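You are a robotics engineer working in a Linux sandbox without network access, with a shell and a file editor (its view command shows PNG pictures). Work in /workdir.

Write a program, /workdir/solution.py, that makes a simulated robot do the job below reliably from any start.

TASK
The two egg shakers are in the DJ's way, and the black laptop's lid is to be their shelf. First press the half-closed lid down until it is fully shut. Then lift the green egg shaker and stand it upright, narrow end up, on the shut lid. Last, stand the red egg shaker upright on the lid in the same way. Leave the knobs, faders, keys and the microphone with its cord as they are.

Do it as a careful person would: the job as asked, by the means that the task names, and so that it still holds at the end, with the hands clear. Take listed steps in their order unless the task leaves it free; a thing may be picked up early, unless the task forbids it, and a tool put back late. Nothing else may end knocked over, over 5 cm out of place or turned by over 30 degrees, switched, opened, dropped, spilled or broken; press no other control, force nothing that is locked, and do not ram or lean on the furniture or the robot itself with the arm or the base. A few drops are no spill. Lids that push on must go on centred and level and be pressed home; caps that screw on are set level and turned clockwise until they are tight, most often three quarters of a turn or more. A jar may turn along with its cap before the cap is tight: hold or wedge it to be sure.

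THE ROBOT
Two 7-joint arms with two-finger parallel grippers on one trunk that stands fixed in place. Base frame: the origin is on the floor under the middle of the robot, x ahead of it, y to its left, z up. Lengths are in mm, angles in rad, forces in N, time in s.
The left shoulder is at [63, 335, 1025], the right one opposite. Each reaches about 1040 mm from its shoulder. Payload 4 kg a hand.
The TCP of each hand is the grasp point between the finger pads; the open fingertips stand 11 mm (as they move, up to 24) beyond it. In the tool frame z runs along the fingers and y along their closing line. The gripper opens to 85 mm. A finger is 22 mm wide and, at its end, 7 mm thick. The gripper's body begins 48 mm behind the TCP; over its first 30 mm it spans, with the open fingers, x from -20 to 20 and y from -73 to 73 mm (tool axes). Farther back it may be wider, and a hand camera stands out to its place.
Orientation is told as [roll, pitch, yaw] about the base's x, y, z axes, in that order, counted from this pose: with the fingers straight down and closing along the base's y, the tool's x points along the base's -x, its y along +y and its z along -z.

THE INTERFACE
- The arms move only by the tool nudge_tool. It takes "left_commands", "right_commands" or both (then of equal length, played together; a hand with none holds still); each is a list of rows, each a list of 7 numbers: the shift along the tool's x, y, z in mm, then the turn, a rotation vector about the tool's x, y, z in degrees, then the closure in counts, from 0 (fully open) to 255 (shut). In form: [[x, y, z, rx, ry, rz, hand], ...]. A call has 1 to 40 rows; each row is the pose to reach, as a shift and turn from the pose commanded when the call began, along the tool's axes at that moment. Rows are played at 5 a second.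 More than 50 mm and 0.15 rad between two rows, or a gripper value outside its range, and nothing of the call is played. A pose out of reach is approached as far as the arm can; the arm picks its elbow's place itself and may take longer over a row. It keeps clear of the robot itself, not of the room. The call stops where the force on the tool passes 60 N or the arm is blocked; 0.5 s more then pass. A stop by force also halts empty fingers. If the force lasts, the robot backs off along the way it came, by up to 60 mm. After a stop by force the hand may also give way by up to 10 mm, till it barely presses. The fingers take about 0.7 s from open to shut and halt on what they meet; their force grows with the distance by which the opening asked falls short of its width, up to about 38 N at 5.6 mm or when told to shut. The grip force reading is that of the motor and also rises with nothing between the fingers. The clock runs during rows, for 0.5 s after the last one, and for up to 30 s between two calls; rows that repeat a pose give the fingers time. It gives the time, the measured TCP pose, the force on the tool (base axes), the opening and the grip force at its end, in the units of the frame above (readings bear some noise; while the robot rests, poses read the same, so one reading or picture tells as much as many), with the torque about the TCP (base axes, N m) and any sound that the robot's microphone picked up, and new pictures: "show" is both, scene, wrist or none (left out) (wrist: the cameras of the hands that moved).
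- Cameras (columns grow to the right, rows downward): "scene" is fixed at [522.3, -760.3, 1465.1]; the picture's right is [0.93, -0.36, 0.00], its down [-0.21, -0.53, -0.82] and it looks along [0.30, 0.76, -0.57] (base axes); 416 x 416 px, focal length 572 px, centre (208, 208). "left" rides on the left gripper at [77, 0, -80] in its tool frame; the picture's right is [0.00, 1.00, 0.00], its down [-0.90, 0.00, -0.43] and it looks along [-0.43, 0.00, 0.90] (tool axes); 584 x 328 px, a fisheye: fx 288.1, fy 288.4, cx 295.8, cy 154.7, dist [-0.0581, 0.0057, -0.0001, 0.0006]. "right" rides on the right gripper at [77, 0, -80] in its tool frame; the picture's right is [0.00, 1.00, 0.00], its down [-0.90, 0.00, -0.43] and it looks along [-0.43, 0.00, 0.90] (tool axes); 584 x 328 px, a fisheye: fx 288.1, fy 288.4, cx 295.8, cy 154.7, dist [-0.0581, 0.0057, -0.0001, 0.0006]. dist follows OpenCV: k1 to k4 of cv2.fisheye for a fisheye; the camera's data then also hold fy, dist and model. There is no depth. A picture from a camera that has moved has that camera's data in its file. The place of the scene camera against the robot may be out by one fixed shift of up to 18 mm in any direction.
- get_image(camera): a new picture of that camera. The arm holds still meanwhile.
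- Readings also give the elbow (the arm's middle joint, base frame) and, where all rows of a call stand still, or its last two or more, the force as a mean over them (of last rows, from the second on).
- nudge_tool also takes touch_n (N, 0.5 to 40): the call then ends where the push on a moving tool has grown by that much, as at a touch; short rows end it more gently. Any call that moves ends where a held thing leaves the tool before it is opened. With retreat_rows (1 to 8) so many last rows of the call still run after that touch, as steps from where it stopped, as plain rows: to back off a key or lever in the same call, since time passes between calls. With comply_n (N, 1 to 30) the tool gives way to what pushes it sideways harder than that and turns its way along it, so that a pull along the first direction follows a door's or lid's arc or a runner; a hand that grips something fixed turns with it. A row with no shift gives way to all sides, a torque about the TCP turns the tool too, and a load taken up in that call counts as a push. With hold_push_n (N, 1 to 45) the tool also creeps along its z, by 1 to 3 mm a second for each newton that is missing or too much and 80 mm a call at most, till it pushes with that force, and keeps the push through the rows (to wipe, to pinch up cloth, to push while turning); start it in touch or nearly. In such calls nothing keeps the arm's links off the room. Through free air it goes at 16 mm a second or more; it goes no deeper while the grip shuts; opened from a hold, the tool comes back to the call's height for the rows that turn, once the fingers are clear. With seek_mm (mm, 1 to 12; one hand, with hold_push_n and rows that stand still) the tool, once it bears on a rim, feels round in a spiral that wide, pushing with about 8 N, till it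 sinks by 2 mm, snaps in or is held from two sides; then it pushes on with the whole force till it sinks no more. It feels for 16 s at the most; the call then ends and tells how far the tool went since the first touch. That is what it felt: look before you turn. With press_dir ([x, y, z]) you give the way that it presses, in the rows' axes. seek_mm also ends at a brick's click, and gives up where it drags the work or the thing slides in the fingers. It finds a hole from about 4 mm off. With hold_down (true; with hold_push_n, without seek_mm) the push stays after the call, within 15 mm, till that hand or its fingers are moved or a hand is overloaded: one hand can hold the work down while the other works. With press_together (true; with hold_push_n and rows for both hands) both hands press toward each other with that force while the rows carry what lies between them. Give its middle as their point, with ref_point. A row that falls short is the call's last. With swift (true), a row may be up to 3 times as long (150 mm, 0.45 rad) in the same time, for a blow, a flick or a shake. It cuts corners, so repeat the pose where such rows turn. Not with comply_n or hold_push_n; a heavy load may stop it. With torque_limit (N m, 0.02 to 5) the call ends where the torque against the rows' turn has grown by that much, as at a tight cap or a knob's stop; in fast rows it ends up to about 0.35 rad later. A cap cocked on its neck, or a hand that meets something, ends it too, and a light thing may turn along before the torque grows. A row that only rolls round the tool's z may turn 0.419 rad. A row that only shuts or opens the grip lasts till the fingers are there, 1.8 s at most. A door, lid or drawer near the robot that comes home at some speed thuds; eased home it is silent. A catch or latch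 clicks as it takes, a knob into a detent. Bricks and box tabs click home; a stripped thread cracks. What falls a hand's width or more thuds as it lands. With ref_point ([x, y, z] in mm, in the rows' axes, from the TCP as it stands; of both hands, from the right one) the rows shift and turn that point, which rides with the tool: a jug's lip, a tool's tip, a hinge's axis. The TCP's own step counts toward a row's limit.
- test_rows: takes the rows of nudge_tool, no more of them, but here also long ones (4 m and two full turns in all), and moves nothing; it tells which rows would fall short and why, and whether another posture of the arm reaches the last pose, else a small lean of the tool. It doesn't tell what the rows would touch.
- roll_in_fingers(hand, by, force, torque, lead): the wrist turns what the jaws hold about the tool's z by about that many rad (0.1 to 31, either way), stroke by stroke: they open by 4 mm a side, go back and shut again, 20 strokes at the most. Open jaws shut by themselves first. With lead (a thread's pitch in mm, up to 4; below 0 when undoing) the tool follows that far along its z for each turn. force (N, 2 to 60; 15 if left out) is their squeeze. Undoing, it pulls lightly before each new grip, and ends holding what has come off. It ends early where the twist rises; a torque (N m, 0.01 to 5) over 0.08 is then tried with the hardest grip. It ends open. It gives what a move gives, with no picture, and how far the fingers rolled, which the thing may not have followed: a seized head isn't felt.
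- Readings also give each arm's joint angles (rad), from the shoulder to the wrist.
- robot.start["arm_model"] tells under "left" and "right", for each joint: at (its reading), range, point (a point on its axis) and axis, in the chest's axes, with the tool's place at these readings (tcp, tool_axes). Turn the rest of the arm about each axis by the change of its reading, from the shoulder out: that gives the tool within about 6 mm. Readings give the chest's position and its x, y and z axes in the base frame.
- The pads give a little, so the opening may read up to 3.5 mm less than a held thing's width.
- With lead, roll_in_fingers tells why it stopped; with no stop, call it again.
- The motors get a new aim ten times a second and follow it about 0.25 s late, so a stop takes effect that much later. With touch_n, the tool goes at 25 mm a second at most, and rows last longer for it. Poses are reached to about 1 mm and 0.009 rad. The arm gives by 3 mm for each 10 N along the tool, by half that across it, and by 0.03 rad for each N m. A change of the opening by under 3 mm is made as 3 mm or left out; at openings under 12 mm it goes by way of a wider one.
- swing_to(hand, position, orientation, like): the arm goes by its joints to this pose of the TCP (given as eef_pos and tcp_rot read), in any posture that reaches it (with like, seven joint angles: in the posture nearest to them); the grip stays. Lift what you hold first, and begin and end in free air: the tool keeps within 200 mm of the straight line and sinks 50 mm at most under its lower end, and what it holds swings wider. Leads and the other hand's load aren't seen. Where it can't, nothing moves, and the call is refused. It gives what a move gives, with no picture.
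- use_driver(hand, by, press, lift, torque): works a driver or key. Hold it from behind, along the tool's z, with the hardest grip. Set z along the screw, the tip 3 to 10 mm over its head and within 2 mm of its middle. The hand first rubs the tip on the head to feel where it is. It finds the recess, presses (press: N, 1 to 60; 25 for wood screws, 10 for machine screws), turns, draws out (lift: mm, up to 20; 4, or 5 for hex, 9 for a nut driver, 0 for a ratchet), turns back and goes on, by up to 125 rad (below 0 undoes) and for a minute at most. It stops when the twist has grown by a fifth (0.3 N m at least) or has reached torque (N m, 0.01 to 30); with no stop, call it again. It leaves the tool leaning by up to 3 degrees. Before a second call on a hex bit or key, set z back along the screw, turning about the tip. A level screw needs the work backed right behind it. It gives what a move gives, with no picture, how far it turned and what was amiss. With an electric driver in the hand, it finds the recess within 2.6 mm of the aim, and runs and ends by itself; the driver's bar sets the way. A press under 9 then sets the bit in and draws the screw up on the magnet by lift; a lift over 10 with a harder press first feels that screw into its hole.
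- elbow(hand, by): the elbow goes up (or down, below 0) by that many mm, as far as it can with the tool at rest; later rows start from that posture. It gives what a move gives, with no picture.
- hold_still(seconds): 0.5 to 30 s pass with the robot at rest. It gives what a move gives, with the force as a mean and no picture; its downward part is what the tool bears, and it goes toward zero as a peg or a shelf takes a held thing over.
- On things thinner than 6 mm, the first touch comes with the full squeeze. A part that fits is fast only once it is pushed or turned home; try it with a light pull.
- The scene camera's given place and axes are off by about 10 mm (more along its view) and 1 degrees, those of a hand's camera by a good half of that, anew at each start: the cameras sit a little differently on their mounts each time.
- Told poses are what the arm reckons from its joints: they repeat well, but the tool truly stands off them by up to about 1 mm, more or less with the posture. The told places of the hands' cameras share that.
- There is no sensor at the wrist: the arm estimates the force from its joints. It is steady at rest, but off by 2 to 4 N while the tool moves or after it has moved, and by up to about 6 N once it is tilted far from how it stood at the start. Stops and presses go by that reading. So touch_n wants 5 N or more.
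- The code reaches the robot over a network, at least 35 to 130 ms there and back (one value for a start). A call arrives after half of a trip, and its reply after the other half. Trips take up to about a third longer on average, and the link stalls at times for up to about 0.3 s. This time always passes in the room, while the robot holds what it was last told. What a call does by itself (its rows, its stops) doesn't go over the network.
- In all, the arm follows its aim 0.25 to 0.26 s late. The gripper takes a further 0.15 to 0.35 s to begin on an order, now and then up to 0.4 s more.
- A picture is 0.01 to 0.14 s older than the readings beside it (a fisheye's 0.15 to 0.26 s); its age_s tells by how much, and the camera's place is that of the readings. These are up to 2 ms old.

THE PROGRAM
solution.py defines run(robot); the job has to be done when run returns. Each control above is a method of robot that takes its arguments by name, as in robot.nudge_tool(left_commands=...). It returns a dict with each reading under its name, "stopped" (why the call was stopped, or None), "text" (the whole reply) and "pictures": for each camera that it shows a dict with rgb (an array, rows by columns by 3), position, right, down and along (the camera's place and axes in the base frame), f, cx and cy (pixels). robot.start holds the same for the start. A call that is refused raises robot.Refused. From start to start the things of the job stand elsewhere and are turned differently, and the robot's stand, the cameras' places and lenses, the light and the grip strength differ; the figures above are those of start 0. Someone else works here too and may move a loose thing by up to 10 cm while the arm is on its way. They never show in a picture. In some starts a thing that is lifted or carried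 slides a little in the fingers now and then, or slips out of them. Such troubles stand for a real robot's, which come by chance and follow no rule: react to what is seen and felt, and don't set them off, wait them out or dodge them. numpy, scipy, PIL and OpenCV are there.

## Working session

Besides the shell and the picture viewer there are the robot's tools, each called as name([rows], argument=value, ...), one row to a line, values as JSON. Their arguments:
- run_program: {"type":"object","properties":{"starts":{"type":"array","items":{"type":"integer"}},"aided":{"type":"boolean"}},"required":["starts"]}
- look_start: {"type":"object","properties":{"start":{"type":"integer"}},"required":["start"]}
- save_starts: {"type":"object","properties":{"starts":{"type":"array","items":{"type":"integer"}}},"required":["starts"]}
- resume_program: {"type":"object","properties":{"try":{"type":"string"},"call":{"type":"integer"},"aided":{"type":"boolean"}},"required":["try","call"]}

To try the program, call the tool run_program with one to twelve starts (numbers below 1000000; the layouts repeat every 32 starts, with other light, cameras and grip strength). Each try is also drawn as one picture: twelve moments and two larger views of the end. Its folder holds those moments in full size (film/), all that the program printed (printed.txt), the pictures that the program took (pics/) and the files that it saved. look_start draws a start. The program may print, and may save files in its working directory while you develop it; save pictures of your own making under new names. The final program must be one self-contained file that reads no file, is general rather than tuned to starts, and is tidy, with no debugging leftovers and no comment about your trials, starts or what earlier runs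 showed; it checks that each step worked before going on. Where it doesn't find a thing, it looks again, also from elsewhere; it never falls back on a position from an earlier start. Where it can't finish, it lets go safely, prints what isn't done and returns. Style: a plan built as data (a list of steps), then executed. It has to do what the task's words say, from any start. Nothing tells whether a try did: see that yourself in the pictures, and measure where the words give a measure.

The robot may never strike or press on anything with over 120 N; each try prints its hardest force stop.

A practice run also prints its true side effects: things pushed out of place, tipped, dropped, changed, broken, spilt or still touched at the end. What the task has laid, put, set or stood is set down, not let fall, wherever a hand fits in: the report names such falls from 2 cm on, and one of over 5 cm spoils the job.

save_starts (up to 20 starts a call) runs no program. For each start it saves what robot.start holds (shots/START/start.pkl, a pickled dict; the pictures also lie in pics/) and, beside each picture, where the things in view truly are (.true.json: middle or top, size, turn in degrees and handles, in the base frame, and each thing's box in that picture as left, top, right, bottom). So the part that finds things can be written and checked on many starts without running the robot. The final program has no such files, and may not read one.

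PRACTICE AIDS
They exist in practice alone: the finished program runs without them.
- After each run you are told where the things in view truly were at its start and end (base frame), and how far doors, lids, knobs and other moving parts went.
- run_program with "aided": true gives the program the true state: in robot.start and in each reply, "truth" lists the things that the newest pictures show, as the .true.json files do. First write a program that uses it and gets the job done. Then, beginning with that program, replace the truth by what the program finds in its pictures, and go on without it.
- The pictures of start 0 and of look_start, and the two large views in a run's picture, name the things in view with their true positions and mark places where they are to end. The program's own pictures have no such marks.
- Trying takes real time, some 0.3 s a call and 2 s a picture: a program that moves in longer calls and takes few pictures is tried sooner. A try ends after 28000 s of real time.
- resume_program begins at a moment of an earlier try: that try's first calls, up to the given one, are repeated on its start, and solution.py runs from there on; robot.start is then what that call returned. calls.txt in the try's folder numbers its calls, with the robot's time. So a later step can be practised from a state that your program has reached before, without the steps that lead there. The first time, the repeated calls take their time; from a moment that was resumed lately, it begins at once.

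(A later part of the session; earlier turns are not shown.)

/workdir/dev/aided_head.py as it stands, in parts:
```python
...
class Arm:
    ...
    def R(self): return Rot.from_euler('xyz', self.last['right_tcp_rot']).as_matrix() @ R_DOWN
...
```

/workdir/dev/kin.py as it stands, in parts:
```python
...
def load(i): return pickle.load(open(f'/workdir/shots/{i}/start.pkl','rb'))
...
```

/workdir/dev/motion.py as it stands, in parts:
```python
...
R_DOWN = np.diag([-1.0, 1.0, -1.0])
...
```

run_program(starts=[1,2,3,5,10,14,18,29], aided=true)

```text
start 1: the program ran to its end; ended at 86 s after 41 calls; force stops 0; side effects: shaker tipped; shaker was dropped, not set down; egg shaker was let fall 7 cm into its place; picture: runs/004_start1/film.png
truly, at the start (base frame, mm): laptop lid middle [948.0, -16.0, 885.0], turned to 30.0 degrees (shut 0.0, open 116.0); egg shaker middle [682.0, -88.0, 879.0], turned 42.0 degrees; laptop middle [938.0, -27.0, 810.0], turned -45.0 degrees; egg shaker middle [870.0, -297.0, 879.0], turned -19.0 degrees; microphone yoke middle [439.0, 48.0, 1234.0], turned to 0.0 degrees (shut -60.0, open 60.0); broadcast microphone middle [407.0, 25.0, 1203.0], turned to -0.0 degrees (shut -40.0, open 30.0); microphone boom arm middle [521.0, 195.0, 1334.0], turned to -0.0 degrees (shut -22.0, open 25.0); controller left play key middle [574.0, -171.0, 837.0], slid to -0.0 (shut 0.0, open 2.0); controller left cue key middle [593.0, -190.0, 837.0], slid to -0.0 (shut 0.0, open 2.0); controller left sync key middle [612.0, -209.0, 837.0], slid to -0.0 (shut 0.0, open 2.0); controller left pad one middle [595.0, -149.0, 837.0], slid to -0.0 (shut 0.0, open 2.0); controller left pad two middle [611.0, -165.0, 837.0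], slid to -0.0 (shut 0.0, open 2.0); controller left pad three middle [627.0, -180.0, 837.0], slid to -0.0 (shut 0.0, open 2.0); controller left pad four middle [643.0, -195.0, 837.0], slid to -0.0 (shut 0.0, open 2.0); controller left tempo slider middle [656.0, -213.0, 843.0], slid to 20.0 (shut 0.0, open 40.0); controller crossfader middle [686.0, -283.0, 843.0], slid to 22.0 (shut 0.0, open 44.0)
truly, at the end (base frame, mm): laptop lid middle [936.0, -28.0, 826.0], turned to -0.0 degrees (shut 0.0, open 116.0); egg shaker middle [758.0, -41.0, 837.0], turned 86.0 degrees; laptop middle [938.0, -27.0, 810.0], turned -45.0 degrees; egg shaker middle [916.0, -83.0, 857.0], turned -6.0 degrees; microphone yoke middle [439.0, 48.0, 1234.0], turned to 0.0 degrees (shut -60.0, open 60.0); broadcast microphone middle [407.0, 25.0, 1203.0], turned to -0.0 degrees (shut -40.0, open 30.0); controller left gain knob middle [776.0, -136.0, 846.0], turned to 135.0 degrees (shut 0.0, open 270.0); controller browse knob middle [802.0, -164.0, 845.0], turned to 0.0 degrees (shut 0.0, open 270.0); controller right gain knob middle [831.0, -189.0, 846.0], turned to 135.0 degrees (shut 0.0, open 270.0); controller left treble knob middle [759.0, -154.0, 846.0], turned to 135.0 degrees (shut 0.0, open 270.0); controller master knob middle [781.0, -186.0, 846.0], turned to 135.0 degrees (shut 0.0, open 270.0); controller right treble knob middle [813.0, -207.0, 846.0], turned to 135.0 degrees (shut 0.0, open 270.0); microphone boom arm middle [521.0, 195.0, 1334.0], turned to -0.0 degrees (shut -22.0, open 25.0); controller left bass knob middle [741.0, -172.0, 846.0], turned to 135.0 degrees (shut 0.0, open 270.0); controller right bass knob middle [796.0, -225.0, 846.0], turned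 to 135.0 degrees (shut 0.0, open 270.0); controller load key middle [764.0, -203.0, 837.0], slid to -0.0 (shut 0.0, open 2.0)
truly, parts that move: laptop lid turns from 0 (shut) to 116 (open) degrees: 30 at the start, -0 to 30 on the way, -0 at the end; microphone yoke turns from -60 (shut) to 60 (open) degrees: 0 at the start, 0 to 0 on the way, 0 at the end; broadcast microphone turns from -40 (shut) to 30 (open) degrees: -0 at the start, -0 to -0 on the way, -0 at the end; microphone boom arm turns from -22 (shut) to 25 (open) degrees: -0 at the start, -0 to -0 on the way, -0 at the end; controller left play key slides from 0 (shut) to 2 (open) mm: -0 at the start, -0 to -0 on the way, -0 at the end; controller left cue key slides from 0 (shut) to 2 (open) mm: -0 at the start, -0 to -0 on the way, -0 at the end; controller left sync key slides from 0 (shut) to 2 (open) mm: -0 at the start, -0 to -0 on the way, -0 at the end; controller left pad one slides from 0 (shut) to 2 (open) mm: -0 at the start, -0 to -0 on the way, -0 at the end
carry t 49.0 p [719.1 -69.7 914.9] F [0.9, 2.3, -0.1] gap 0.0 22.5 q [ 0.2   0.75 -0.32  1.37  0.42  0.54 -0.3 ] el [342.0, -279.1, 1333.0] stopped in row 3 (right hand): the held thing left the tool; the commanded pose is now the measured one ["right joints allow a turn about the tool's z of: [3.84, -3.84]", 'stopped in row 3 (right hand): the held thing left the tool; the commanded pose is now the measured one']

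start 2: the program ran to its end; ended at 85 s after 41 calls; force stops 0; side effects: none; picture: runs/004_start2/film.png
truly, at the start (base frame, mm): laptop lid middle [989.0, -33.0, 884.0], turned to 29.3 degrees (shut 0.0, open 116.0); egg shaker middle [671.0, -161.0, 879.0], turned 35.0 degrees; laptop middle [979.0, -43.0, 810.0], turned -45.0 degrees; egg shaker middle [815.0, -346.0, 879.0], turned 143.0 degrees; microphone yoke middle [404.0, 12.0, 1234.0], turned to 0.0 degrees (shut -60.0, open 60.0); mixer channel four fader middle [619.0, 190.0, 880.0], slid to 57.0 (shut 0.0, open 60.0); mixer channel three fader middle [599.0, 210.0, 880.0], slid to 57.0 (shut 0.0, open 60.0); mixer channel five fader middle [639.0, 170.0, 880.0], slid to 57.0 (shut 0.0, open 60.0); mixer channel two fader middle [577.0, 228.0, 879.0], slid to 54.0 (shut 0.0, open 60.0); microphone boom arm middle [486.0, 159.0, 1334.0], turned to -0.0 degrees (shut -22.0, open 25.0); mixer monitor fader middle [645.0, 84.0, 873.0], slid to -0.0 (shut 0.0, open 60.0); mixer channel six fader middle [659.0, 149.0, 880.0], slid to 57.0 (shut 0.0, open 60.0); mixer channel one fader middle [558.0, 250.0, 880.0], slid to 57.0 (shut 0.0, open 60.0); mixer channel four pan knob middle [647.0, 218.0, 886.0], turned to 135.0 degrees (shut 0.0, open 270.0); mixer channel three pan knob middle [627.0, 238.0, 886.0], turned to 135.0 degrees (shut 0.0, open 270.0); mixer channel five pan knob middle [667.0, 198.0, 886.0], turned to 135.0 degrees (shut 0.0, open 270.0)
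truly, at the end (base frame, mm): laptop lid middle [978.0, -45.0, 826.0], turned to -0.0 degrees (shut 0.0, open 116.0); egg shaker middle [884.0, -25.0, 857.0], turned 43.0 degrees; laptop middle [979.0, -43.0, 810.0], turned -45.0 degrees; egg shaker middle [958.0, -98.0, 857.0], turned 159.0 degrees; controller right gain knob middle [795.0, -225.0, 846.0], turned to 135.0 degrees (shut 0.0, open 270.0); controller browse knob middle [767.0, -200.0, 845.0], turned to 0.0 degrees (shut 0.0, open 270.0); controller cord middle [806.0, -146.0, 806.0]; controller left gain knob middle [741.0, -172.0, 846.0], turned to 135.0 degrees (shut 0.0, open 270.0); microphone yoke middle [404.0, 12.0, 1234.0], turned to 0.0 degrees (shut -60.0, open 60.0); controller right treble knob middle [778.0, -243.0, 846.0], turned to 135.0 degrees (shut 0.0, open 270.0); laptop space bar middle [961.0, -17.0, 821.0], slid to -0.0 (shut 0.0, open 1.0); controller master knob middle [746.0, -221.0, 846.0], turned to 135.0 degrees (shut 0.0, open 270.0); controller left treble knob middle [723.0, -189.0, 846.0], turned to 135.0 degrees (shut 0.0, open 270.0); drumstick middle [723.0, -86.0, 807.0], turned 134.0 degrees; controller right bass knob middle [760.0, -260.0, 846.0], turned to 135.0 degrees (shut 0.0, open 270.0); drumstick middle [722.0, -65.0, 807.0], turned 134.0 degrees
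truly, parts that move: laptop lid turns from 0 (shut) to 116 (open) degrees: 29.3 at the start, -0 to 29.3 on the way, -0 at the end; microphone yoke turns from -60 (shut) to 60 (open) degrees: 0 at the start, 0 to 0 on the way, 0 at the end; mixer channel four fader slides from 0 (shut) to 60 (open) mm: 57 at the start, 57 to 57 on the way, 57 at the end; mixer channel three fader slides from 0 (shut) to 60 (open) mm: 57 at the start, 57 to 57 on the way, 57 at the end; mixer channel five fader slides from 0 (shut) to 60 (open) mm: 57 at the start, 57 to 57 on the way, 57 at the end; mixer channel two fader slides from 0 (shut) to 60 (open) mm: 54 at the start, 54 to 54 on the way, 54 at the end; microphone boom arm turns from -22 (shut) to 25 (open) degrees: -0 at the start, -0 to -0 on the way, -0 at the end; mixer monitor fader slides from 0 (shut) to 60 (open) mm: -0 at the start, -0 to -0 on the way, -0 at the end

start 3: the program crashed; ended at 61 s after 25 calls; force stops 0; side effects: boom arm was changed; boom yoke was changed; boom mic was changed; shaker is still touched; picture: runs/004_start3/film.png
truly, at the start (base frame, mm): laptop lid middle [987.0, -19.0, 884.0], turned to 29.3 degrees (shut 0.0, open 116.0); egg shaker middle [647.0, -169.0, 879.0], turned 52.0 degrees; laptop middle [977.0, -30.0, 810.0], turned -42.0 degrees; egg shaker middle [832.0, -322.0, 879.0], turned 149.0 degrees; jog wheel cover middle [452.0, 20.0, 800.0], turned 110.0 degrees; mixer channel one fader middle [558.0, 250.0, 880.0], slid to 57.0 (shut 0.0, open 60.0); mixer channel two fader middle [576.0, 228.0, 879.0], slid to 54.0 (shut 0.0, open 60.0); twist tie middle [543.0, 124.0, 802.0], turned -135.0 degrees; mixer channel three fader middle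 [599.0, 210.0, 880.0], slid to 57.0 (shut 0.0, open 60.0); controller left sync key middle [577.0, -244.0, 837.0], slid to -0.0 (shut 0.0, open 2.0); controller left cue key middle [558.0, -225.0, 837.0], slid to -0.0 (shut 0.0, open 2.0); controller left play key middle [538.0, -206.0, 837.0], slid to -0.0 (shut 0.0, open 2.0); mixer channel four fader middle [619.0, 190.0, 880.0], slid to 57.0 (shut 0.0, open 60.0); controller left tempo slider middle [621.0, -248.0, 843.0], slid to 20.0 (shut 0.0, open 40.0); controller crossfader middle [650.0, -318.0, 843.0], slid to 22.0 (shut 0.0, open 44.0); jog wheel cover middle [455.0, -95.0, 800.0], turned -153.0 degrees
truly, at the end (base frame, mm): laptop lid middle [976.0, -31.0, 826.0], turned to -0.0 degrees (shut 0.0, open 116.0); egg shaker middle [828.0, -97.0, 955.0], turned 51.0 degrees; laptop middle [977.0, -30.0, 810.0], turned -42.0 degrees; egg shaker middle [832.0, -322.0, 879.0], turned 149.0 degrees; controller left gain knob middle [741.0, -171.0, 846.0], turned to 135.0 degrees (shut 0.0, open 270.0); controller cord middle [809.0, -138.0, 806.0]; controller browse knob middle [767.0, -199.0, 845.0], turned to 0.0 degrees (shut 0.0, open 270.0); controller right gain knob middle [795.0, -225.0, 846.0], turned to 135.0 degrees (shut 0.0, open 270.0); drumstick middle [723.0, -86.0, 807.0], turned 134.0 degrees; controller left treble knob middle [724.0, -189.0, 846.0], turned to 135.0 degrees (shut 0.0, open 270.0); drumstick middle [722.0, -65.0, 807.0], turned 134.0 degrees; controller master knob middle [746.0, -221.0, 846.0], turned to 135.0 degrees (shut 0.0, open 270.0); controller right treble knob middle [778.0, -242.0, 846.0], turned to 135.0 degrees (shut 0.0, open 270.0); controller left bass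 knob middle [706.0, -207.0, 846.0], turned to 135.0 degrees (shut 0.0, open 270.0); controller right bass knob middle [760.0, -260.0, 846.0], turned to 135.0 degrees (shut 0.0, open 270.0); mixer main fader middle [692.0, 37.0, 873.0], slid to -0.0 (shut 0.0, open 60.0)
truly, parts that move: laptop lid turns from 0 (shut) to 116 (open) degrees: 29.3 at the start, -0 to 29.3 on the way, -0 at the end; mixer channel one fader slides from 0 (shut) to 60 (open) mm: 57 at the start, 57 to 57 on the way, 57 at the end; mixer channel two fader slides from 0 (shut) to 60 (open) mm: 54 at the start, 54 to 54 on the way, 54 at the end; mixer channel three fader slides from 0 (shut) to 60 (open) mm: 57 at the start, 57 to 57 on the way, 57 at the end; controller left sync key slides from 0 (shut) to 2 (open) mm: -0 at the start, -0 to -0 on the way, -0 at the end; controller left cue key slides from 0 (shut) to 2 (open) mm: -0 at the start, -0 to -0 on the way, -0 at the end; controller left play key slides from 0 (shut) to 2 (open) mm: -0 at the start, -0 to -0 on the way, -0 at the end; mixer channel four fader slides from 0 (shut) to 60 (open) mm: 57 at the start, 57 to 57 on the way, 57 at the end
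ed one ["right joints allow a turn about the tool's z of: [3.84, -3.84]", 'the right forearm leant on something, up to 68 N', 'hardest press of base, trunk or arm so far: 67 N', 'stops so far: 3', 'stopped in row 4 (right hand): the arm was blocked (forearm on something outside); the commanded pose is now the measured one']
carry t 58.9 p [ 796.2 -106.1  957.6] F [-0.9, -3.6, -2.6] gap 41.1 21.6 q [ 0.78  0.96  1.1   1.27 -1.33  0.85  0.76] el [312.8, -91.0, 1261.9] stopped in row 4 (right hand): the arm was blocked (forearm on something outside); the commanded pose is now the measured one ["right joints allow a turn about the tool's z of: [3.84, -3.665]", 'the right forearm leant on something, up to 64 N', 'hardest press of base, trunk or arm so far: 67 N', 'stops so far: 4', 'stopped in row 4 (right hand): the arm was blocked (forearm on something outside); the commanded pose is now the measured one']
lower t 61.0 p [822.3 -98.2 958.3] F [0.2, -0.8, -2.3] gap 41.1 21.3 q [ 0.71  0.97  0.99  1.16 -1.23  0.81  0.68] el [331.2, -109.0, 1258.9] stopped in row 4 (right hand): the arm was blocked (forearm on something outside); the commanded pose is now the measured one ["right joints allow a turn about the tool's z of: [3.665, -3.665]", 'the right forearm leant on something, up to 68 N', 'hardest press of base, trunk or arm so far: 67 N', 'stops so far: 5', 'stopped in row 4 (right hand): the arm was blocked (forearm on something outside); the commanded pose is now the measured one']
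Traceback (most recent call last):
  File "solution.py", line 77, in run
    try: body(robot, arm, S)
         ~~~~^^^^^^^^^^^^^^^
  File "solution.py", line 136, in body
    arm.go('down', [(goal - 10 * UP, R2)], step=1.5, touch_n=5)
    ~~~~~~^^^^^^^^^^^^^^^^^^^^^^^^^^^^^^^^^^^^^^^^^^^^^^^^^^^^^
  File "solution.py", line 67, in go
    self.last = self.robot.nudge_tool(right_commands=[[float(x) for x in r] for r in rows], **kw)
                ~~~~~~~~~~~~~~~~~~~~~^^^^^^^^^^^^^^^^^^^^^^^^^^^^^^^^^^^^^^^^^^^^^^^^^^^^^^^^^^^^
Refused: the rows must be a list of 1 to 40 entries

start 5: the program ran to its end; ended at 82 s after 41 calls; force stops 0; side effects: none; picture: runs/004_start5/film.png
truly, at the start (base frame, mm): laptop lid middle [983.0, -52.0, 885.0], turned to 30.0 degrees (shut 0.0, open 116.0); egg shaker middle [737.0, -133.0, 879.0], turned -111.0 degrees; laptop middle [973.0, -62.0, 810.0], turned -45.0 degrees; egg shaker middle [880.0, -294.0, 879.0], turned -45.0 degrees; broadcast microphone middle [443.0, -11.0, 1203.0], turned to -0.0 degrees (shut -40.0, open 30.0); controller left play key middle [609.0, -207.0, 837.0], slid to -0.0 (shut 0.0, open 2.0); controller left cue key middle [628.0, -225.0, 837.0], slid to -0.0 (shut 0.0, open 2.0); controller left pad one middle [631.0, -184.0, 837.0], slid to -0.0 (shut 0.0, open 2.0); jog wheel cover middle [526.0, -95.0, 800.0], turned -153.0 degrees; controller left sync key middle [648.0, -244.0, 837.0], slid to -0.0 (shut 0.0, open 2.0); controller left pad two middle [646.0, -200.0, 837.0], slid to -0.0 (shut 0.0, open 2.0); controller left pad three middle [662.0, -215.0, 837.0], slid to -0.0 (shut 0.0, open 2.0); controller left pad four middle [678.0, -231.0, 837.0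], slid to -0.0 (shut 0.0, open 2.0); controller left tempo slider middle [691.0, -248.0, 843.0], slid to 20.0 (shut 0.0, open 40.0); jog wheel cover middle [522.0, 20.0, 800.0], turned 110.0 degrees; mixer channel one fader middle [629.0, 250.0, 880.0], slid to 57.0 (shut 0.0, open 60.0)
truly, at the end (base frame, mm): laptop lid middle [972.0, -64.0, 826.0], turned to -0.0 degrees (shut 0.0, open 116.0); egg shaker middle [878.0, -45.0, 857.0], turned -108.0 degrees; laptop middle [973.0, -62.0, 810.0], turned -45.0 degrees; egg shaker middle [951.0, -120.0, 857.0], turned -34.0 degrees; broadcast microphone middle [443.0, -11.0, 1203.0], turned to -0.0 degrees (shut -40.0, open 30.0); controller left gain knob middle [812.0, -172.0, 846.0], turned to 135.0 degrees (shut 0.0, open 270.0); controller browse knob middle [837.0, -200.0, 845.0], turned to 0.0 degrees (shut 0.0, open 270.0); controller right gain knob middle [866.0, -225.0, 846.0], turned to 135.0 degrees (shut 0.0, open 270.0); controller left treble knob middle [794.0, -189.0, 846.0], turned to 135.0 degrees (shut 0.0, open 270.0); controller master knob middle [816.0, -221.0, 846.0], turned to 135.0 degrees (shut 0.0, open 270.0); controller right treble knob middle [848.0, -243.0, 846.0], turned to 135.0 degrees (shut 0.0, open 270.0); controller left bass knob middle [777.0, -207.0, 846.0], turned to 135.0 degrees (shut 0.0, open 270.0); controller right bass knob middle [831.0, -260.0, 846.0], turned to 135.0 degrees (shut 0.0, open 270.0); controller load key middle [800.0, -238.0, 837.0], slid to -0.0 (shut 0.0, open 2.0); controller cord middle [820.0, -153.0, 803.0]; drumstick middle [794.0, -86.0, 807.0], turned 134.0 degrees
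truly, parts that move: laptop lid turns from 0 (shut) to 116 (open) degrees: 30 at the start, -0 to 30 on the way, -0 at the end; broadcast microphone turns from -40 (shut) to 30 (open) degrees: -0 at the start, -0 to -0 on the way, -0 at the end; controller left play key slides from 0 (shut) to 2 (open) mm: -0 at the start, -0 to -0 on the way, -0 at the end; controller left cue key slides from 0 (shut) to 2 (open) mm: -0 at the start, -0 to -0 on the way, -0 at the end; controller left pad one slides from 0 (shut) to 2 (open) mm: -0 at the start, -0 to -0 on the way, -0 at the end; controller left sync key slides from 0 (shut) to 2 (open) mm: -0 at the start, -0 to -0 on the way, -0 at the end; controller left pad two slides from 0 (shut) to 2 (open) mm: -0 at the start, -0 to -0 on the way, -0 at the end; controller left pad three slides from 0 (shut) to 2 (open) mm: -0 at the start, -0 to -0 on the way, -0 at the end

start 10: the program crashed; ended at 45 s after 25 calls; force stops 0; side effects: boom arm is still touched; shaker was dragged, not carried; picture: runs/004_start10/film.png
truly, at the start (base frame, mm): laptop lid middle [659.0, -682.0, 885.0], turned to 30.0 degrees (shut 0.0, open 116.0); egg shaker middle [431.0, -562.0, 879.0], turned -166.0 degrees; laptop middle [644.0, -682.0, 810.0], turned -90.0 degrees; egg shaker middle [419.0, -796.0, 879.0], turned -84.0 degrees; left jog wheel middle [402.0, -566.0, 844.0], turned to -0.0 degrees (shut 0.0, open 360.0); controller left filter knob middle [378.0, -646.0, 846.0], turned to 135.0 degrees (shut 0.0, open 270.0); controller left tempo slider middle [313.0, -614.0, 843.0], slid to 20.0 (shut 0.0, open 40.0); broadcast microphone middle [305.0, -271.0, 1203.0], turned to -0.0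 degrees (shut -40.0, open 30.0); controller left pad three middle [316.0, -570.0, 837.0], slid to -0.0 (shut 0.0, open 2.0); controller left pad two middle [316.0, -548.0, 837.0], slid to -0.0 (shut 0.0, open 2.0); controller left bass knob middle [403.0, -646.0, 846.0], turned to 135.0 degrees (shut 0.0, open 270.0); controller left pad four middle [316.0, -592.0, 837.0], slid to -0.0 (shut 0.0, open 2.0); controller left pad one middle [316.0, -526.0, 837.0], slid to -0.0 (shut 0.0, open 2.0); controller left treble knob middle [428.0, -645.0, 846.0], turned to 135.0 degrees (shut 0.0, open 270.0); controller left channel fader middle [356.0, -664.0, 843.0], slid to 40.0 (shut 0.0, open 40.0); controller left cue key middle [285.0, -554.0, 837.0], slid to -0.0 (shut 0.0, open 2.0)
truly, at the end (base frame, mm): laptop lid middle [659.0, -682.0, 885.0], turned to 30.0 degrees (shut 0.0, open 116.0); egg shaker middle [401.0, -572.0, 879.0], turned -168.0 degrees; laptop middle [644.0, -682.0, 810.0], turned -90.0 degrees; egg shaker middle [419.0, -796.0, 879.0], turned -84.0 degrees; controller left gain knob middle [453.0, -645.0, 846.0], turned to 135.0 degrees (shut 0.0, open 270.0); controller left treble knob middle [428.0, -645.0, 846.0], turned to 135.0 degrees (shut 0.0, open 270.0); left jog wheel middle [402.0, -566.0, 844.0], turned to 3.7 degrees (shut 0.0, open 360.0); drumstick middle [500.0, -572.0, 807.0], turned 89.0 degrees; controller browse knob middle [451.0, -683.0, 845.0], turned to 0.0 degrees (shut 0.0, open 270.0); drumstick middle [515.0, -557.0, 807.0], turned 89.0 degrees; controller left bass knob middle [403.0, -646.0, 846.0], turned to 135.0 degrees (shut 0.0, open 270.0); controller master knob middle [421.0, -684.0, 846.0], turned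 to 135.0 degrees (shut 0.0, open 270.0); controller cord middle [472.0, -638.0, 803.0]; mixer main fader middle [565.0, -463.0, 873.0], slid to -0.0 (shut 0.0, open 60.0); controller left filter knob middle [378.0, -646.0, 846.0], turned to 135.0 degrees (shut 0.0, open 270.0); controller right gain knob middle [453.0, -721.0, 846.0], turned to 135.0 degrees (shut 0.0, open 270.0)
truly, parts that move: laptop lid turns from 0 (shut) to 116 (open) degrees: 30 at the start, 30 to 30 on the way, 30 at the end; left jog wheel turns from 0 (shut) to 360 (open) degrees: -0 at the start, -0 to 11.4 on the way, 3.7 at the end; controller left filter knob turns from 0 (shut) to 270 (open) degrees: 135 at the start, 135 to 135 on the way, 135 at the end; controller left tempo slider slides from 0 (shut) to 40 (open) mm: 20 at the start, 20 to 20 on the way, 20 at the end; broadcast microphone turns from -40 (shut) to 30 (open) degrees: -0 at the start, -0.2 to -0 on the way, -0.2 at the end; controller left pad three slides from 0 (shut) to 2 (open) mm: -0 at the start, -0 to -0 on the way, -0 at the end; controller left pad two slides from 0 (shut) to 2 (open) mm: -0 at the start, -0 to -0 on the way, -0 at the end; controller left bass knob turns from 0 (shut) to 270 (open) degrees: 135 at the start, 135 to 135 on the way, 135 at the end
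ight joints allow a turn about the tool's z of: [4.189, -2.094]", 'the right forearm leant on something, up to 63 N', 'hardest press of base, trunk or arm so far: 116 N', 'stops so far: 11', 'stopped in row 3 (right hand): the arm was blocked (forearm on something outside); the commanded pose is now the measured one']
carry t 44.2 p [ 488.2 -588.3  951.1] F [1.3, -1.4, -1.5] gap 0.0 20.3 q [-3.02 -0.49 -2.07  1.91 -0.9   0.76  0.87] el [259.0, -291.0, 1394.0] stopped in row 2 (right hand): the arm was blocked (forearm on something outside); the commanded pose is now the measured one ["right joints allow a turn about the tool's z of: [4.189, -2.094]", 'the right forearm leant on something, up to 17 N', 'hardest press of base, trunk or arm so far: 116 N', 'stops so far: 12', 'stopped in row 2 (right hand): the arm was blocked (forearm on something outside); the commanded pose is now the measured one']
lower t 45.2 p [ 494.8 -591.2  958. ] F [0.4, -1.1, -0.7] gap 0.0 20.2 q [-3.02 -0.49 -2.06  1.89 -0.93  0.78  0.89] el [259.9, -290.9, 1393.1] stopped in row 2 (right hand): the arm was blocked (forearm on something outside); the commanded pose is now the measured one ["right joints allow a turn about the tool's z of: [4.189, -2.094]", 'the right forearm leant on something, up to 48 N', 'hardest press of base, trunk or arm so far: 116 N', 'stops so far: 13', 'stopped in row 2 (right hand): the arm was blocked (forearm on something outside); the commanded pose is now the measured one']
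Traceback (most recent call last):
  File "solution.py", line 77, in run
    try: body(robot, arm, S)
         ~~~~^^^^^^^^^^^^^^^
  File "solution.py", line 136, in body
    arm.go('down', [(goal - 10 * UP, R2)], step=1.5, touch_n=5)
    ~~~~~~^^^^^^^^^^^^^^^^^^^^^^^^^^^^^^^^^^^^^^^^^^^^^^^^^^^^^
  File "solution.py", line 67, in go
    self.last = self.robot.nudge_tool(right_commands=[[float(x) for x in r] for r in rows], **kw)
                ~~~~~~~~~~~~~~~~~~~~~^^^^^^^^^^^^^^^^^^^^^^^^^^^^^^^^^^^^^^^^^^^^^^^^^^^^^^^^^^^^
Refused: the rows must be a list of 1 to 40 entries

start 14: the program ran to its end; ended at 83 s after 41 calls; force stops 0; side effects: none; picture: runs/004_start14/film.png
truly, at the start (base frame, mm): laptop lid middle [965.0, -124.0, 884.0], turned to 29.3 degrees (shut 0.0, open 116.0); egg shaker middle [634.0, -247.0, 879.0], turned -32.0 degrees; laptop middle [955.0, -133.0, 810.0], turned -49.0 degrees; egg shaker middle [839.0, -401.0, 879.0], turned 34.0 degrees; mixer channel one monitor knob middle [618.0, 240.0, 892.0], turned to 0.0 degrees (shut 0.0, open 270.0); mixer channel one bass knob middle [634.0, 256.0, 895.0], turned to 135.0 degrees (shut 0.0, open 270.0); mixer channel one echo knob middle [602.0, 224.0, 889.0], turned to 0.0 degrees (shut 0.0, open 270.0); mixer channel one mid knob middle [650.0, 272.0, 898.0], turned to 135.0 degrees (shut 0.0, open 270.0); mixer channel one pan knob middle [586.0, 208.0, 886.0], turned to 135.0 degrees (shut 0.0, open 270.0); mixer channel one treble knob middle [666.0, 288.0, 901.0], turned to 135.0 degrees (shut 0.0, open 270.0); mixer channel one gain knob middle [683.0, 304.0, 902.0], turned to 0.0 degrees (shut 0.0, open 270.0); broadcast microphone middle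 [372.0, -81.0, 1203.0], turned to -0.0 degrees (shut -40.0, open 30.0); mixer channel two monitor knob middle [639.0, 219.0, 892.0], turned to 0.0 degrees (shut 0.0, open 270.0); mixer channel one fader middle [558.0, 180.0, 880.0], slid to 57.0 (shut 0.0, open 60.0); mixer channel two bass knob middle [655.0, 235.0, 895.0], turned to 135.0 degrees (shut 0.0, open 270.0); mixer channel two echo knob middle [623.0, 203.0, 889.0], turned to 0.0 degrees (shut 0.0, open 270.0)
truly, at the end (base frame, mm): laptop lid middle [953.0, -134.0, 826.0], turned to -0.0 degrees (shut 0.0, open 116.0); egg shaker middle [862.0, -109.0, 857.0], turned -25.0 degrees; laptop middle [955.0, -133.0, 810.0], turned -49.0 degrees; egg shaker middle [930.0, -188.0, 857.0], turned 48.0 degrees; controller right gain knob middle [795.0, -295.0, 846.0], turned to 135.0 degrees (shut 0.0, open 270.0); controller browse knob middle [767.0, -270.0, 845.0], turned to 0.0 degrees (shut 0.0, open 270.0); controller left gain knob middle [741.0, -242.0, 846.0], turned to 135.0 degrees (shut 0.0, open 270.0); controller right treble knob middle [778.0, -313.0, 846.0], turned to 135.0 degrees (shut 0.0, open 270.0); controller cord middle [781.0, -217.0, 807.0]; controller master knob middle [746.0, -292.0, 846.0], turned to 135.0 degrees (shut 0.0, open 270.0); controller left treble knob middle [724.0, -260.0, 846.0], turned to 135.0 degrees (shut 0.0, open 270.0); controller right bass knob middle [760.0, -331.0, 846.0], turned to 135.0 degrees (shut 0.0, open 270.0); controller left bass knob middle [706.0, -278.0, 846.0], turned to 135.0 degrees (shut 0.0, open 270.0); drumstick middle [723.0, -157.0, 807.0], turned 134.0 degrees; drumstick middle [722.0, -136.0, 807.0], turned 134.0 degrees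; controller load key middle [729.0, -309.0, 837.0], slid to -0.0 (shut 0.0, open 2.0)
truly, parts that move: laptop lid turns from 0 (shut) to 116 (open) degrees: 29.3 at the start, -0 to 29.3 on the way, -0 at the end; mixer channel one monitor knob turns from 0 (shut) to 270 (open) degrees: 0 at the start, 0 to 0 on the way, 0 at the end; mixer channel one bass knob turns from 0 (shut) to 270 (open) degrees: 135 at the start, 135 to 135 on the way, 135 at the end; mixer channel one echo knob turns from 0 (shut) to 270 (open) degrees: 0 at the start, 0 to 0 on the way, 0 at the end; mixer channel one mid knob turns from 0 (shut) to 270 (open) degrees: 135 at the start, 135 to 135 on the way, 135 at the end; mixer channel one pan knob turns from 0 (shut) to 270 (open) degrees: 135 at the start, 135 to 135 on the way, 135 at the end; mixer channel one treble knob turns from 0 (shut) to 270 (open) degrees: 135 at the start, 135 to 135 on the way, 135 at the end; mixer channel one gain knob turns from 0 (shut) to 270 (open) degrees: 0 at the start, 0 to 0 on the way, 0 at the end

start 18: the program ran to its end; ended at 86 s after 41 calls; force stops 0; side effects: none; picture: runs/004_start18/film.png
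truly, at the start (base frame, mm): laptop lid middle [1013.0, -59.0, 883.0], turned to 28.8 degrees (shut 0.0, open 116.0); egg shaker middle [643.0, -206.0, 879.0], turned 15.0 degrees; laptop middle [1002.0, -67.0, 810.0], turned -52.0 degrees; egg shaker middle [796.0, -373.0, 879.0], turned -124.0 degrees; broadcast microphone middle [372.0, -81.0, 1203.0], turned to -0.0 degrees (shut -40.0, open 30.0); microphone yoke middle [404.0, -58.0, 1234.0], turned to 0.0 degrees (shut -60.0, open 60.0); microphone boom arm middle [486.0, 89.0, 1334.0], turned to -0.0 degrees (shut -22.0, open 25.0); controller left play key middle [538.0, -277.0, 837.0], slid to -0.0 (shut 0.0, open 2.0); mixer channel one fader middle [558.0, 180.0, 880.0], slid to 57.0 (shut 0.0, open 60.0); controller left pad one middle [560.0, -255.0, 837.0], slid to -0.0 (shut 0.0, open 2.0); mixer channel two fader middle [576.0, 157.0, 879.0], slid to 54.0 (shut 0.0, open 60.0); controller left cue key middle [558.0, -296.0, 837.0], slid to -0.0 (shut 0.0, open 2.0); controller left pad two middle [576.0, -270.0, 837.0], slid to -0.0 (shut 0.0, open 2.0); jog wheel cover middle [455.0, -166.0, 800.0], turned -153.0 degrees; mixer channel one pan knob middle [586.0, 208.0, 886.0], turned to 135.0 degrees (shut 0.0, open 270.0); mixer channel three fader middle [599.0, 139.0, 880.0], slid to 57.0 (shut 0.0, open 60.0)
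truly, at the end (base frame, mm): laptop lid middle [1001.0, -68.0, 826.0], turned to -0.0 degrees (shut 0.0, open 116.0); egg shaker middle [909.0, -37.0, 857.0], turned 22.0 degrees; laptop middle [1002.0, -67.0, 810.0], turned -52.0 degrees; egg shaker middle [975.0, -119.0, 857.0], turned -107.0 degrees; microphone yoke middle [404.0, -58.0, 1234.0], turned to 0.0 degrees (shut -60.0, open 60.0); broadcast microphone middle [372.0, -81.0, 1203.0], turned to -0.0 degrees (shut -40.0, open 30.0); microphone boom arm middle [486.0, 89.0, 1334.0], turned to -0.0 degrees (shut -22.0, open 25.0); controller cord middle [800.0, -204.0, 807.0]; laptop space bar middle [987.0, -39.0, 821.0], slid to -0.0 (shut 0.0, open 1.0); controller left gain knob middle [741.0, -242.0, 846.0], turned to 135.0 degrees (shut 0.0, open 270.0); controller browse knob middle [767.0, -270.0, 845.0], turned to 0.0 degrees (shut 0.0, open 270.0); controller right gain knob middle [795.0, -295.0, 846.0], turned to 135.0 degrees (shut 0.0, open 270.0); drumstick middle [722.0, -136.0, 807.0], turned 134.0 degrees; drumstick middle [723.0, -157.0, 807.0], turned 134.0 degrees; controller left treble knob middle [724.0, -260.0, 846.0], turned to 135.0 degrees (shut 0.0, open 270.0); controller right treble knob middle [778.0, -313.0, 846.0], turned to 135.0 degrees (shut 0.0, open 270.0)
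truly, parts that move: laptop lid turns from 0 (shut) to 116 (open) degrees: 28.8 at the start, -0 to 28.8 on the way, -0 at the end; broadcast microphone turns from -40 (shut) to 30 (open) degrees: -0 at the start, -0 to -0 on the way, -0 at the end; microphone yoke turns from -60 (shut) to 60 (open) degrees: 0 at the start, 0 to 0 on the way, 0 at the end; microphone boom arm turns from -22 (shut) to 25 (open) degrees: -0 at the start, -0 to -0 on the way, -0 at the end; controller left play key slides from 0 (shut) to 2 (open) mm: -0 at the start, -0 to -0 on the way, -0 at the end; mixer channel one fader slides from 0 (shut) to 60 (open) mm: 57 at the start, 57 to 57 on the way, 57 at the end; controller left pad one slides from 0 (shut) to 2 (open) mm: -0 at the start, -0 to -0 on the way, -0 at the end; mixer channel two fader slides from 0 (shut) to 60 (open) mm: 54 at the start, 54 to 54 on the way, 54 at the end

start 29: the program ran to its end; ended at 88 s after 41 calls; force stops 0; side effects: none; picture: runs/004_start29/film.png
truly, at the start (base frame, mm): laptop lid middle [1020.0, -91.0, 884.0], turned to 29.3 degrees (shut 0.0, open 116.0); egg shaker middle [664.0, -180.0, 879.0], turned -46.0 degrees; laptop middle [1008.0, -99.0, 810.0], turned -56.0 degrees; egg shaker middle [837.0, -343.0, 879.0], turned 24.0 degrees; broadcast microphone middle [407.0, -46.0, 1203.0], turned to -0.0 degrees (shut -40.0, open 30.0); microphone yoke middle [439.0, -23.0, 1234.0], turned to 0.0 degrees (shut -60.0, open 60.0); controller left play key middle [574.0, -242.0, 837.0], slid to -0.0 (shut 0.0, open 2.0); controller left cue key middle [593.0, -261.0, 837.0], slid to -0.0 (shut 0.0, open 2.0); controller left pad one middle [595.0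, -220.0, 837.0], slid to -0.0 (shut 0.0, open 2.0); jog wheel cover middle [491.0, -130.0, 800.0], turned -153.0 degrees; controller left pad two middle [611.0, -235.0, 837.0], slid to -0.0 (shut 0.0, open 2.0); controller left sync key middle [612.0, -280.0, 837.0], slid to -0.0 (shut 0.0, open 2.0); controller left pad three middle [627.0, -251.0, 837.0], slid to -0.0 (shut 0.0, open 2.0); controller left pad four middle [643.0, -266.0, 837.0], slid to -0.0 (shut 0.0, open 2.0); mixer channel one fader middle [594.0, 215.0, 880.0], slid to 57.0 (shut 0.0, open 60.0); jog wheel cover middle [487.0, -15.0, 800.0], turned 110.0 degrees
truly, at the end (base frame, mm): laptop lid middle [1007.0, -100.0, 826.0], turned to -0.0 degrees (shut 0.0, open 116.0); egg shaker middle [918.0, -65.0, 857.0], turned -42.0 degrees; laptop middle [1008.0, -99.0, 810.0], turned -56.0 degrees; egg shaker middle [977.0, -152.0, 857.0], turned 34.0 degrees; broadcast microphone middle [407.0, -46.0, 1203.0], turned to -0.0 degrees (shut -40.0, open 30.0); microphone yoke middle [439.0, -23.0, 1234.0], turned to 0.0 degrees (shut -60.0, open 60.0); controller right gain knob middle [831.0, -260.0, 846.0], turned to 135.0 degrees (shut 0.0, open 270.0); controller browse knob middle [802.0, -235.0, 845.0], turned to 0.0 degrees (shut 0.0, open 270.0); controller left gain knob middle [776.0, -207.0, 846.0], turned to 135.0 degrees (shut 0.0, open 270.0); controller right treble knob middle [813.0, -278.0, 846.0], turned to 135.0 degrees (shut 0.0, open 270.0); controller cord middle [818.0, -188.0, 807.0]; controller master knob middle [781.0, -256.0, 846.0], turned to 135.0 degrees (shut 0.0, open 270.0); controller left treble knob middle [759.0, -225.0, 846.0], turned to 135.0 degrees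 (shut 0.0, open 270.0); controller right bass knob middle [796.0, -296.0, 846.0], turned to 135.0 degrees (shut 0.0, open 270.0); controller left bass knob middle [741.0, -242.0, 846.0], turned to 135.0 degrees (shut 0.0, open 270.0); drumstick middle [758.0, -121.0, 807.0], turned 134.0 degrees
truly, parts that move: laptop lid turns from 0 (shut) to 116 (open) degrees: 29.3 at the start, -0 to 29.3 on the way, -0 at the end; broadcast microphone turns from -40 (shut) to 30 (open) degrees: -0 at the start, -0 to -0 on the way, -0 at the end; microphone yoke turns from -60 (shut) to 60 (open) degrees: 0 at the start, 0 to 0 on the way, 0 at the end; controller left play key slides from 0 (shut) to 2 (open) mm: -0 at the start, -0 to -0 on the way, -0 at the end; controller left cue key slides from 0 (shut) to 2 (open) mm: -0 at the start, -0 to -0 on the way, -0 at the end; controller left pad one slides from 0 (shut) to 2 (open) mm: -0 at the start, -0 to -0 on the way, -0 at the end; controller left pad two slides from 0 (shut) to 2 (open) mm: -0 at the start, -0 to -0 on the way, -0 at the end; controller left sync key slides from 0 (shut) to 2 (open) mm: -0 at the start, -0 to -0 on the way, -0 at the end
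```

```bash
cd /workdir; cat > dev/showlog.py <<'E'
import pickle, sys, numpy as np
np.set_printoptions(precision=2,suppress=True,linewidth=200)
L=pickle.load(open(sys.argv[1]+'/log.pkl','rb'))
a,b=int(sys.argv[2]),int(sys.argv[3]); mode=sys.argv[4]
for i,(tag,r) in list(enumerate(L))[a:b]:
    if mode=='q': print(i,tag,np.round(r['right_eef_pos']),np.array(r['right_joint angles']),np.round(r['right_elbow']),(r['stopped'] or '')[30:60])
    else: print(i,tag,r['time_s'],r['right_eef_pos'],r['right_finger_gap'],r['right_grasp_force'],[(t['centre'],t['tilt']) for t in r.get('truth',[]) if t['name']=='egg shaker'])
E
python3 dev/showlog.py runs/004_start3 0 17 q; python3 dev/showlog.py runs/004_start10 0 9 q;  python3 dev/showlog.py runs/004_start1 15 26 e
```

```text
0 stage [ 480. -390. 1100.] [ 0.6   0.39  1.14  1.4  -0.36  1.57 -2.63] [ 202. -244. 1411.] 
1 swing [ 621. -381. 1085.] [-0.5   0.38 -0.55  1.4   0.21  1.02 -0.04] [ 191. -408. 1417.] 
2 cal0 [ 592. -266. 1040.] [-0.29  0.18 -0.47  2.    0.38  0.25 -0.34] [ 128. -356. 1439.] 
3 cal1 [ 686. -252. 1051.] [ 0.    0.58 -0.23  1.1   0.15  1.17 -1.19] [ 291. -335. 1377.] 
4 cal2 [ 687. -252. 1051.] [-0.21  0.66 -0.69  1.09  0.48  1.23  0.83] [ 308. -390. 1360.] 
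5 cal3 [ 729. -247. 1048.] [ 0.15  1.08  1.37  0.04 -1.36  1.99  0.02] [ 431. -283. 1217.] 
6 look1 [ 780. -173. 1100.] [ 0.7   0.86  1.41  1.25 -1.55  1.27  1.12] [ 315. -130. 1294.] 
7 look2 [ 875. -108. 1089.] [ 0.4   1.07  1.34  0.43 -1.52  1.33  0.55] [ 407. -195. 1221.] 
8 abovelid [914. -58. 988.] [ 0.68  1.22  1.37  0.83 -1.61  0.89  0.57] [ 376.  -89. 1163.] 
9 arc [897. -76. 870.] [ 0.73  1.32  1.25  1.07 -1.86  0.75  0.91] [ 371.  -64. 1122.] 
10 press [897. -75. 853.] [ 0.73  1.35  1.24  1.09 -1.9   0.73  0.94] [ 373.  -62. 1112.] : the force on the tool change
11 up [897. -75. 913.] [ 0.73  1.27  1.3   1.04 -1.76  0.8   0.81] [ 368.  -68. 1143.] 
12 look3 [ 846. -116. 1090.] [ 0.53  1.    1.34  0.73 -1.48  1.31  0.73] [ 374. -157. 1246.] 
13 pre [ 591. -185.  987.] [ 1.23  0.82  1.66  1.97 -1.43  1.05  1.19] [ 177.  -41. 1308.] 
14 pre2 [ 618. -177.  932.] [ 1.13  0.93  1.51  1.97 -1.6   1.02  1.27] [ 216.  -28. 1273.] 
15 pre3 [ 617. -178.  930.] [ 1.13  0.93  1.51  1.97 -1.61  1.02  1.28] [ 216.  -28. 1273.] 
16 at [ 642. -172.  883.] [ 1.05  1.03  1.41  1.93 -1.73  1.01  1.3 ] [ 250.  -19. 1236.] 
0 stage [ 264. -701. 1099.] [-0.74  0.27  0.46  1.39 -0.12  1.51 -1.95] [ 142. -413. 1429.] 
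1 swing [ 357. -808. 1085.] [-1.41  0.37 -0.53  1.41  0.2   1.01 -0.04] [  78. -479. 1418.] 
2 cal0 [ 315. -576. 1040.] [-1.3  -0.33 -0.34  2.4  -0.68  0.37  0.74] [  18. -199. 1423.] 
3 cal1 [ 387. -643. 1051.] [-2.96 -0.45 -1.68  1.7  -0.64  1.17 -0.46] [ 243. -283. 1401.] 
4 cal2 [ 386. -642. 1051.] [-2.99 -0.34 -1.85  1.71 -0.48  1.07  1.6 ] [ 203. -295. 1419.] 
5 cal3 [ 401. -650. 1056.] [-3.06 -0.59 -1.66  1.55 -0.71  1.38  1.29] [ 297. -298. 1372.]  the arm was blocked (forearm 
6 look1 [ 421. -602. 1100.] [-2.4  -0.26 -1.17  2.05 -1.12  0.92  1.45] [ 138. -246. 1430.] 
7 look2 [ 525. -645. 1090.] [-2.96 -0.5  -1.71  1.72 -1.18  1.06  1.25] [ 261. -281. 1391.] 
8 abovelid [ 540. -645. 1071.] [-3.   -0.58 -1.73  1.64 -1.14  1.12  1.11] [ 293. -283. 1373.]  the arm was blocked (forearm 
15 pre3 43.0 [656.9, -97.9, 933.4] 85.0 0.0 [([682.0, -88.0, 879.0], 0), ([870.0, -297.0, 879.0], 0)]
16 at 44.8 [678.3, -89.7, 884.0] 85.0 0.0 [([682.0, -88.0, 879.0], 0), ([870.0, -297.0, 879.0], 0)]
17 close 46.4 [678.1, -89.5, 884.0] 38.6 39.7 [([682.0, -88.0, 879.0], 1), ([870.0, -297.0, 879.0], 0)]
18 lift 47.6 [678.7, -90.1, 914.9] 38.6 39.8 [([683.0, -88.0, 910.0], 0), ([870.0, -297.0, 879.0], 0)]
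19 carry 49.0 [719.1, -69.7, 914.9] 0.0 22.5 [([756.0, -42.0, 838.0], 59), ([870.0, -297.0, 879.0], 0)]
20 carry 51.0 [759.3, -50.4, 915.3] 0.0 23.3 [([755.0, -44.0, 838.0], 53), ([870.0, -297.0, 879.0], 0)]
21 carry 52.3 [798.4, -31.6, 913.7] 0.0 23.6 [([755.0, -44.0, 838.0], 53), ([870.0, -297.0, 879.0], 0)]
22 carry 53.5 [838.0, -10.4, 914.5] 0.0 23.3 [([755.0, -44.0, 838.0], 53), ([870.0, -297.0, 879.0], 0)]
23 lower 54.8 [839.6, -11.1, 873.5] 0.0 23.3 [([755.0, -44.0, 838.0], 53), ([870.0, -297.0, 879.0], 0)]
24 down 58.4 [839.2, -10.8, 855.2] 0.0 30.2 [([755.0, -44.0, 838.0], 53), ([870.0, -297.0, 879.0], 0)]
25 open 59.6 [839.0, -10.7, 852.1] 65.1 0.1 [([755.0, -44.0, 838.0], 53), ([870.0, -297.0, 879.0], 0)]
```

```bash
cd /workdir; cat > dev/inhand.py <<'E'
import pickle, sys, numpy as np
sys.path.insert(0,'/workdir/dev')
from motion import *
np.set_printoptions(precision=0,suppress=True,linewidth=200)
for d in sys.argv[1:]:
    L=pickle.load(open(d+'/log.pkl','rb')); out=d+' '
    for i,(tag,r) in enumerate(L):
        if tag in('pre','pre2','at','close','lift','lower','open'):
            p=np.array(r['right_eef_pos']); R=Rot.from_euler('xyz',r['right_tcp_rot']).as_matrix()@R_DOWN
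            e=min([t for t in r['truth'] if t['name']=='egg shaker'],key=lambda t:np.linalg.norm(t['centre']-p))
            if tag=='pre': out+='\n   '; e0=e
            if tag=='pre2': out+='moved%s '%(np.array(e['centre'])-e0['centre'])[:2]
            if tag in('at','close','lift','lower','open'): out+='%s%s/%d '%(tag[:2],R.T@(e['centre']-p),e['tilt'])
    print(out)
E
python3 dev/inhand.py runs/004_start{1,2,5,14,18,29}
python3 - <<'E'
import cv2,glob,numpy as np
f=sorted(glob.glob('/workdir/runs/004_start1/pics/*_right.png')); print(len(f))
ims=[cv2.imread(f[n]) for n in (1,2,3,4,5,6,8,11,13,14,16,17)]
cv2.imwrite('/workdir/dev/v.png',np.vstack([np.hstack(ims[r*3:r*3+3]) for r in range(4)]))
E
```

```text
runs/004_start1 
   moved[0. 0.] at[ 1. -0.  6.]/0 cl[1. 0. 6.]/1 li[ 2. -0.  7.]/0 lo[-96.  -2. -16.]/53 op[-85.  -2. -34.]/53 
   moved[0. 0.] at[1. 0. 7.]/0 cl[1. 0. 7.]/0 li[1. 0. 7.]/0 lo[-3.  1. 11.]/1 op[-3.  0. 11.]/0 
runs/004_start2 
   moved[-30.   8.] at[ 1. -0.  6.]/0 cl[ 2. -0.  7.]/1 li[ 2. -0.  7.]/1 lo[-3. -0. 13.]/0 op[-3. -0. 13.]/0 
   moved[0. 0.] at[ 2. -0.  7.]/0 cl[ 2. -0.  8.]/0 li[ 2. -0.  8.]/0 lo[ 2. -0.  8.]/1 op[ 2. -1.  8.]/0 
runs/004_start5 
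   moved[0. 0.] at[ 1. -0.  7.]/0 cl[1. 1. 7.]/0 li[1. 2. 7.]/0 lo[0. 1. 7.]/0 op[1. 1. 7.]/0 
   moved[0. 0.] at[1. 0. 7.]/0 cl[1. 1. 7.]/1 li[1. 1. 6.]/1 lo[1. 1. 6.]/1 op[0. 1. 7.]/0 
runs/004_start14 
   moved[22. 21.] at[1. 0. 7.]/0 cl[1. 0. 7.]/0 li[ 0. -0.  7.]/0 lo[ 1. -0.  8.]/0 op[0. 0. 8.]/0 
   moved[0. 0.] at[2. 0. 6.]/0 cl[ 3. -0.  6.]/0 li[ 3. -0.  6.]/1 lo[ 3. -0.  7.]/1 op[2. 0. 6.]/0 
runs/004_start18 
   moved[0. 0.] at[ 1. -1.  7.]/0 cl[ 1. -0.  8.]/0 li[ 1. -1.  9.]/0 lo[ 1. -0.  8.]/0 op[ 0. -1.  8.]/0 
   moved[0. 0.] at[ 2. -1.  8.]/0 cl[ 2. -1.  9.]/1 li[ 2. -1.  9.]/1 lo[ 1. -0.  8.]/1 op[ 2. -1.  9.]/0 
runs/004_start29 
   moved[0. 0.] at[2. 1. 7.]/0 cl[1. 1. 7.]/0 li[1. 1. 7.]/0 lo[1. 1. 7.]/0 op[1. 1. 7.]/0 
   moved[0. 0.] at[3. 0. 8.]/0 cl[1. 2. 8.]/0 li[2. 1. 8.]/1 lo[1. 1. 8.]/0 op[1. 3. 8.]/0 
25
```

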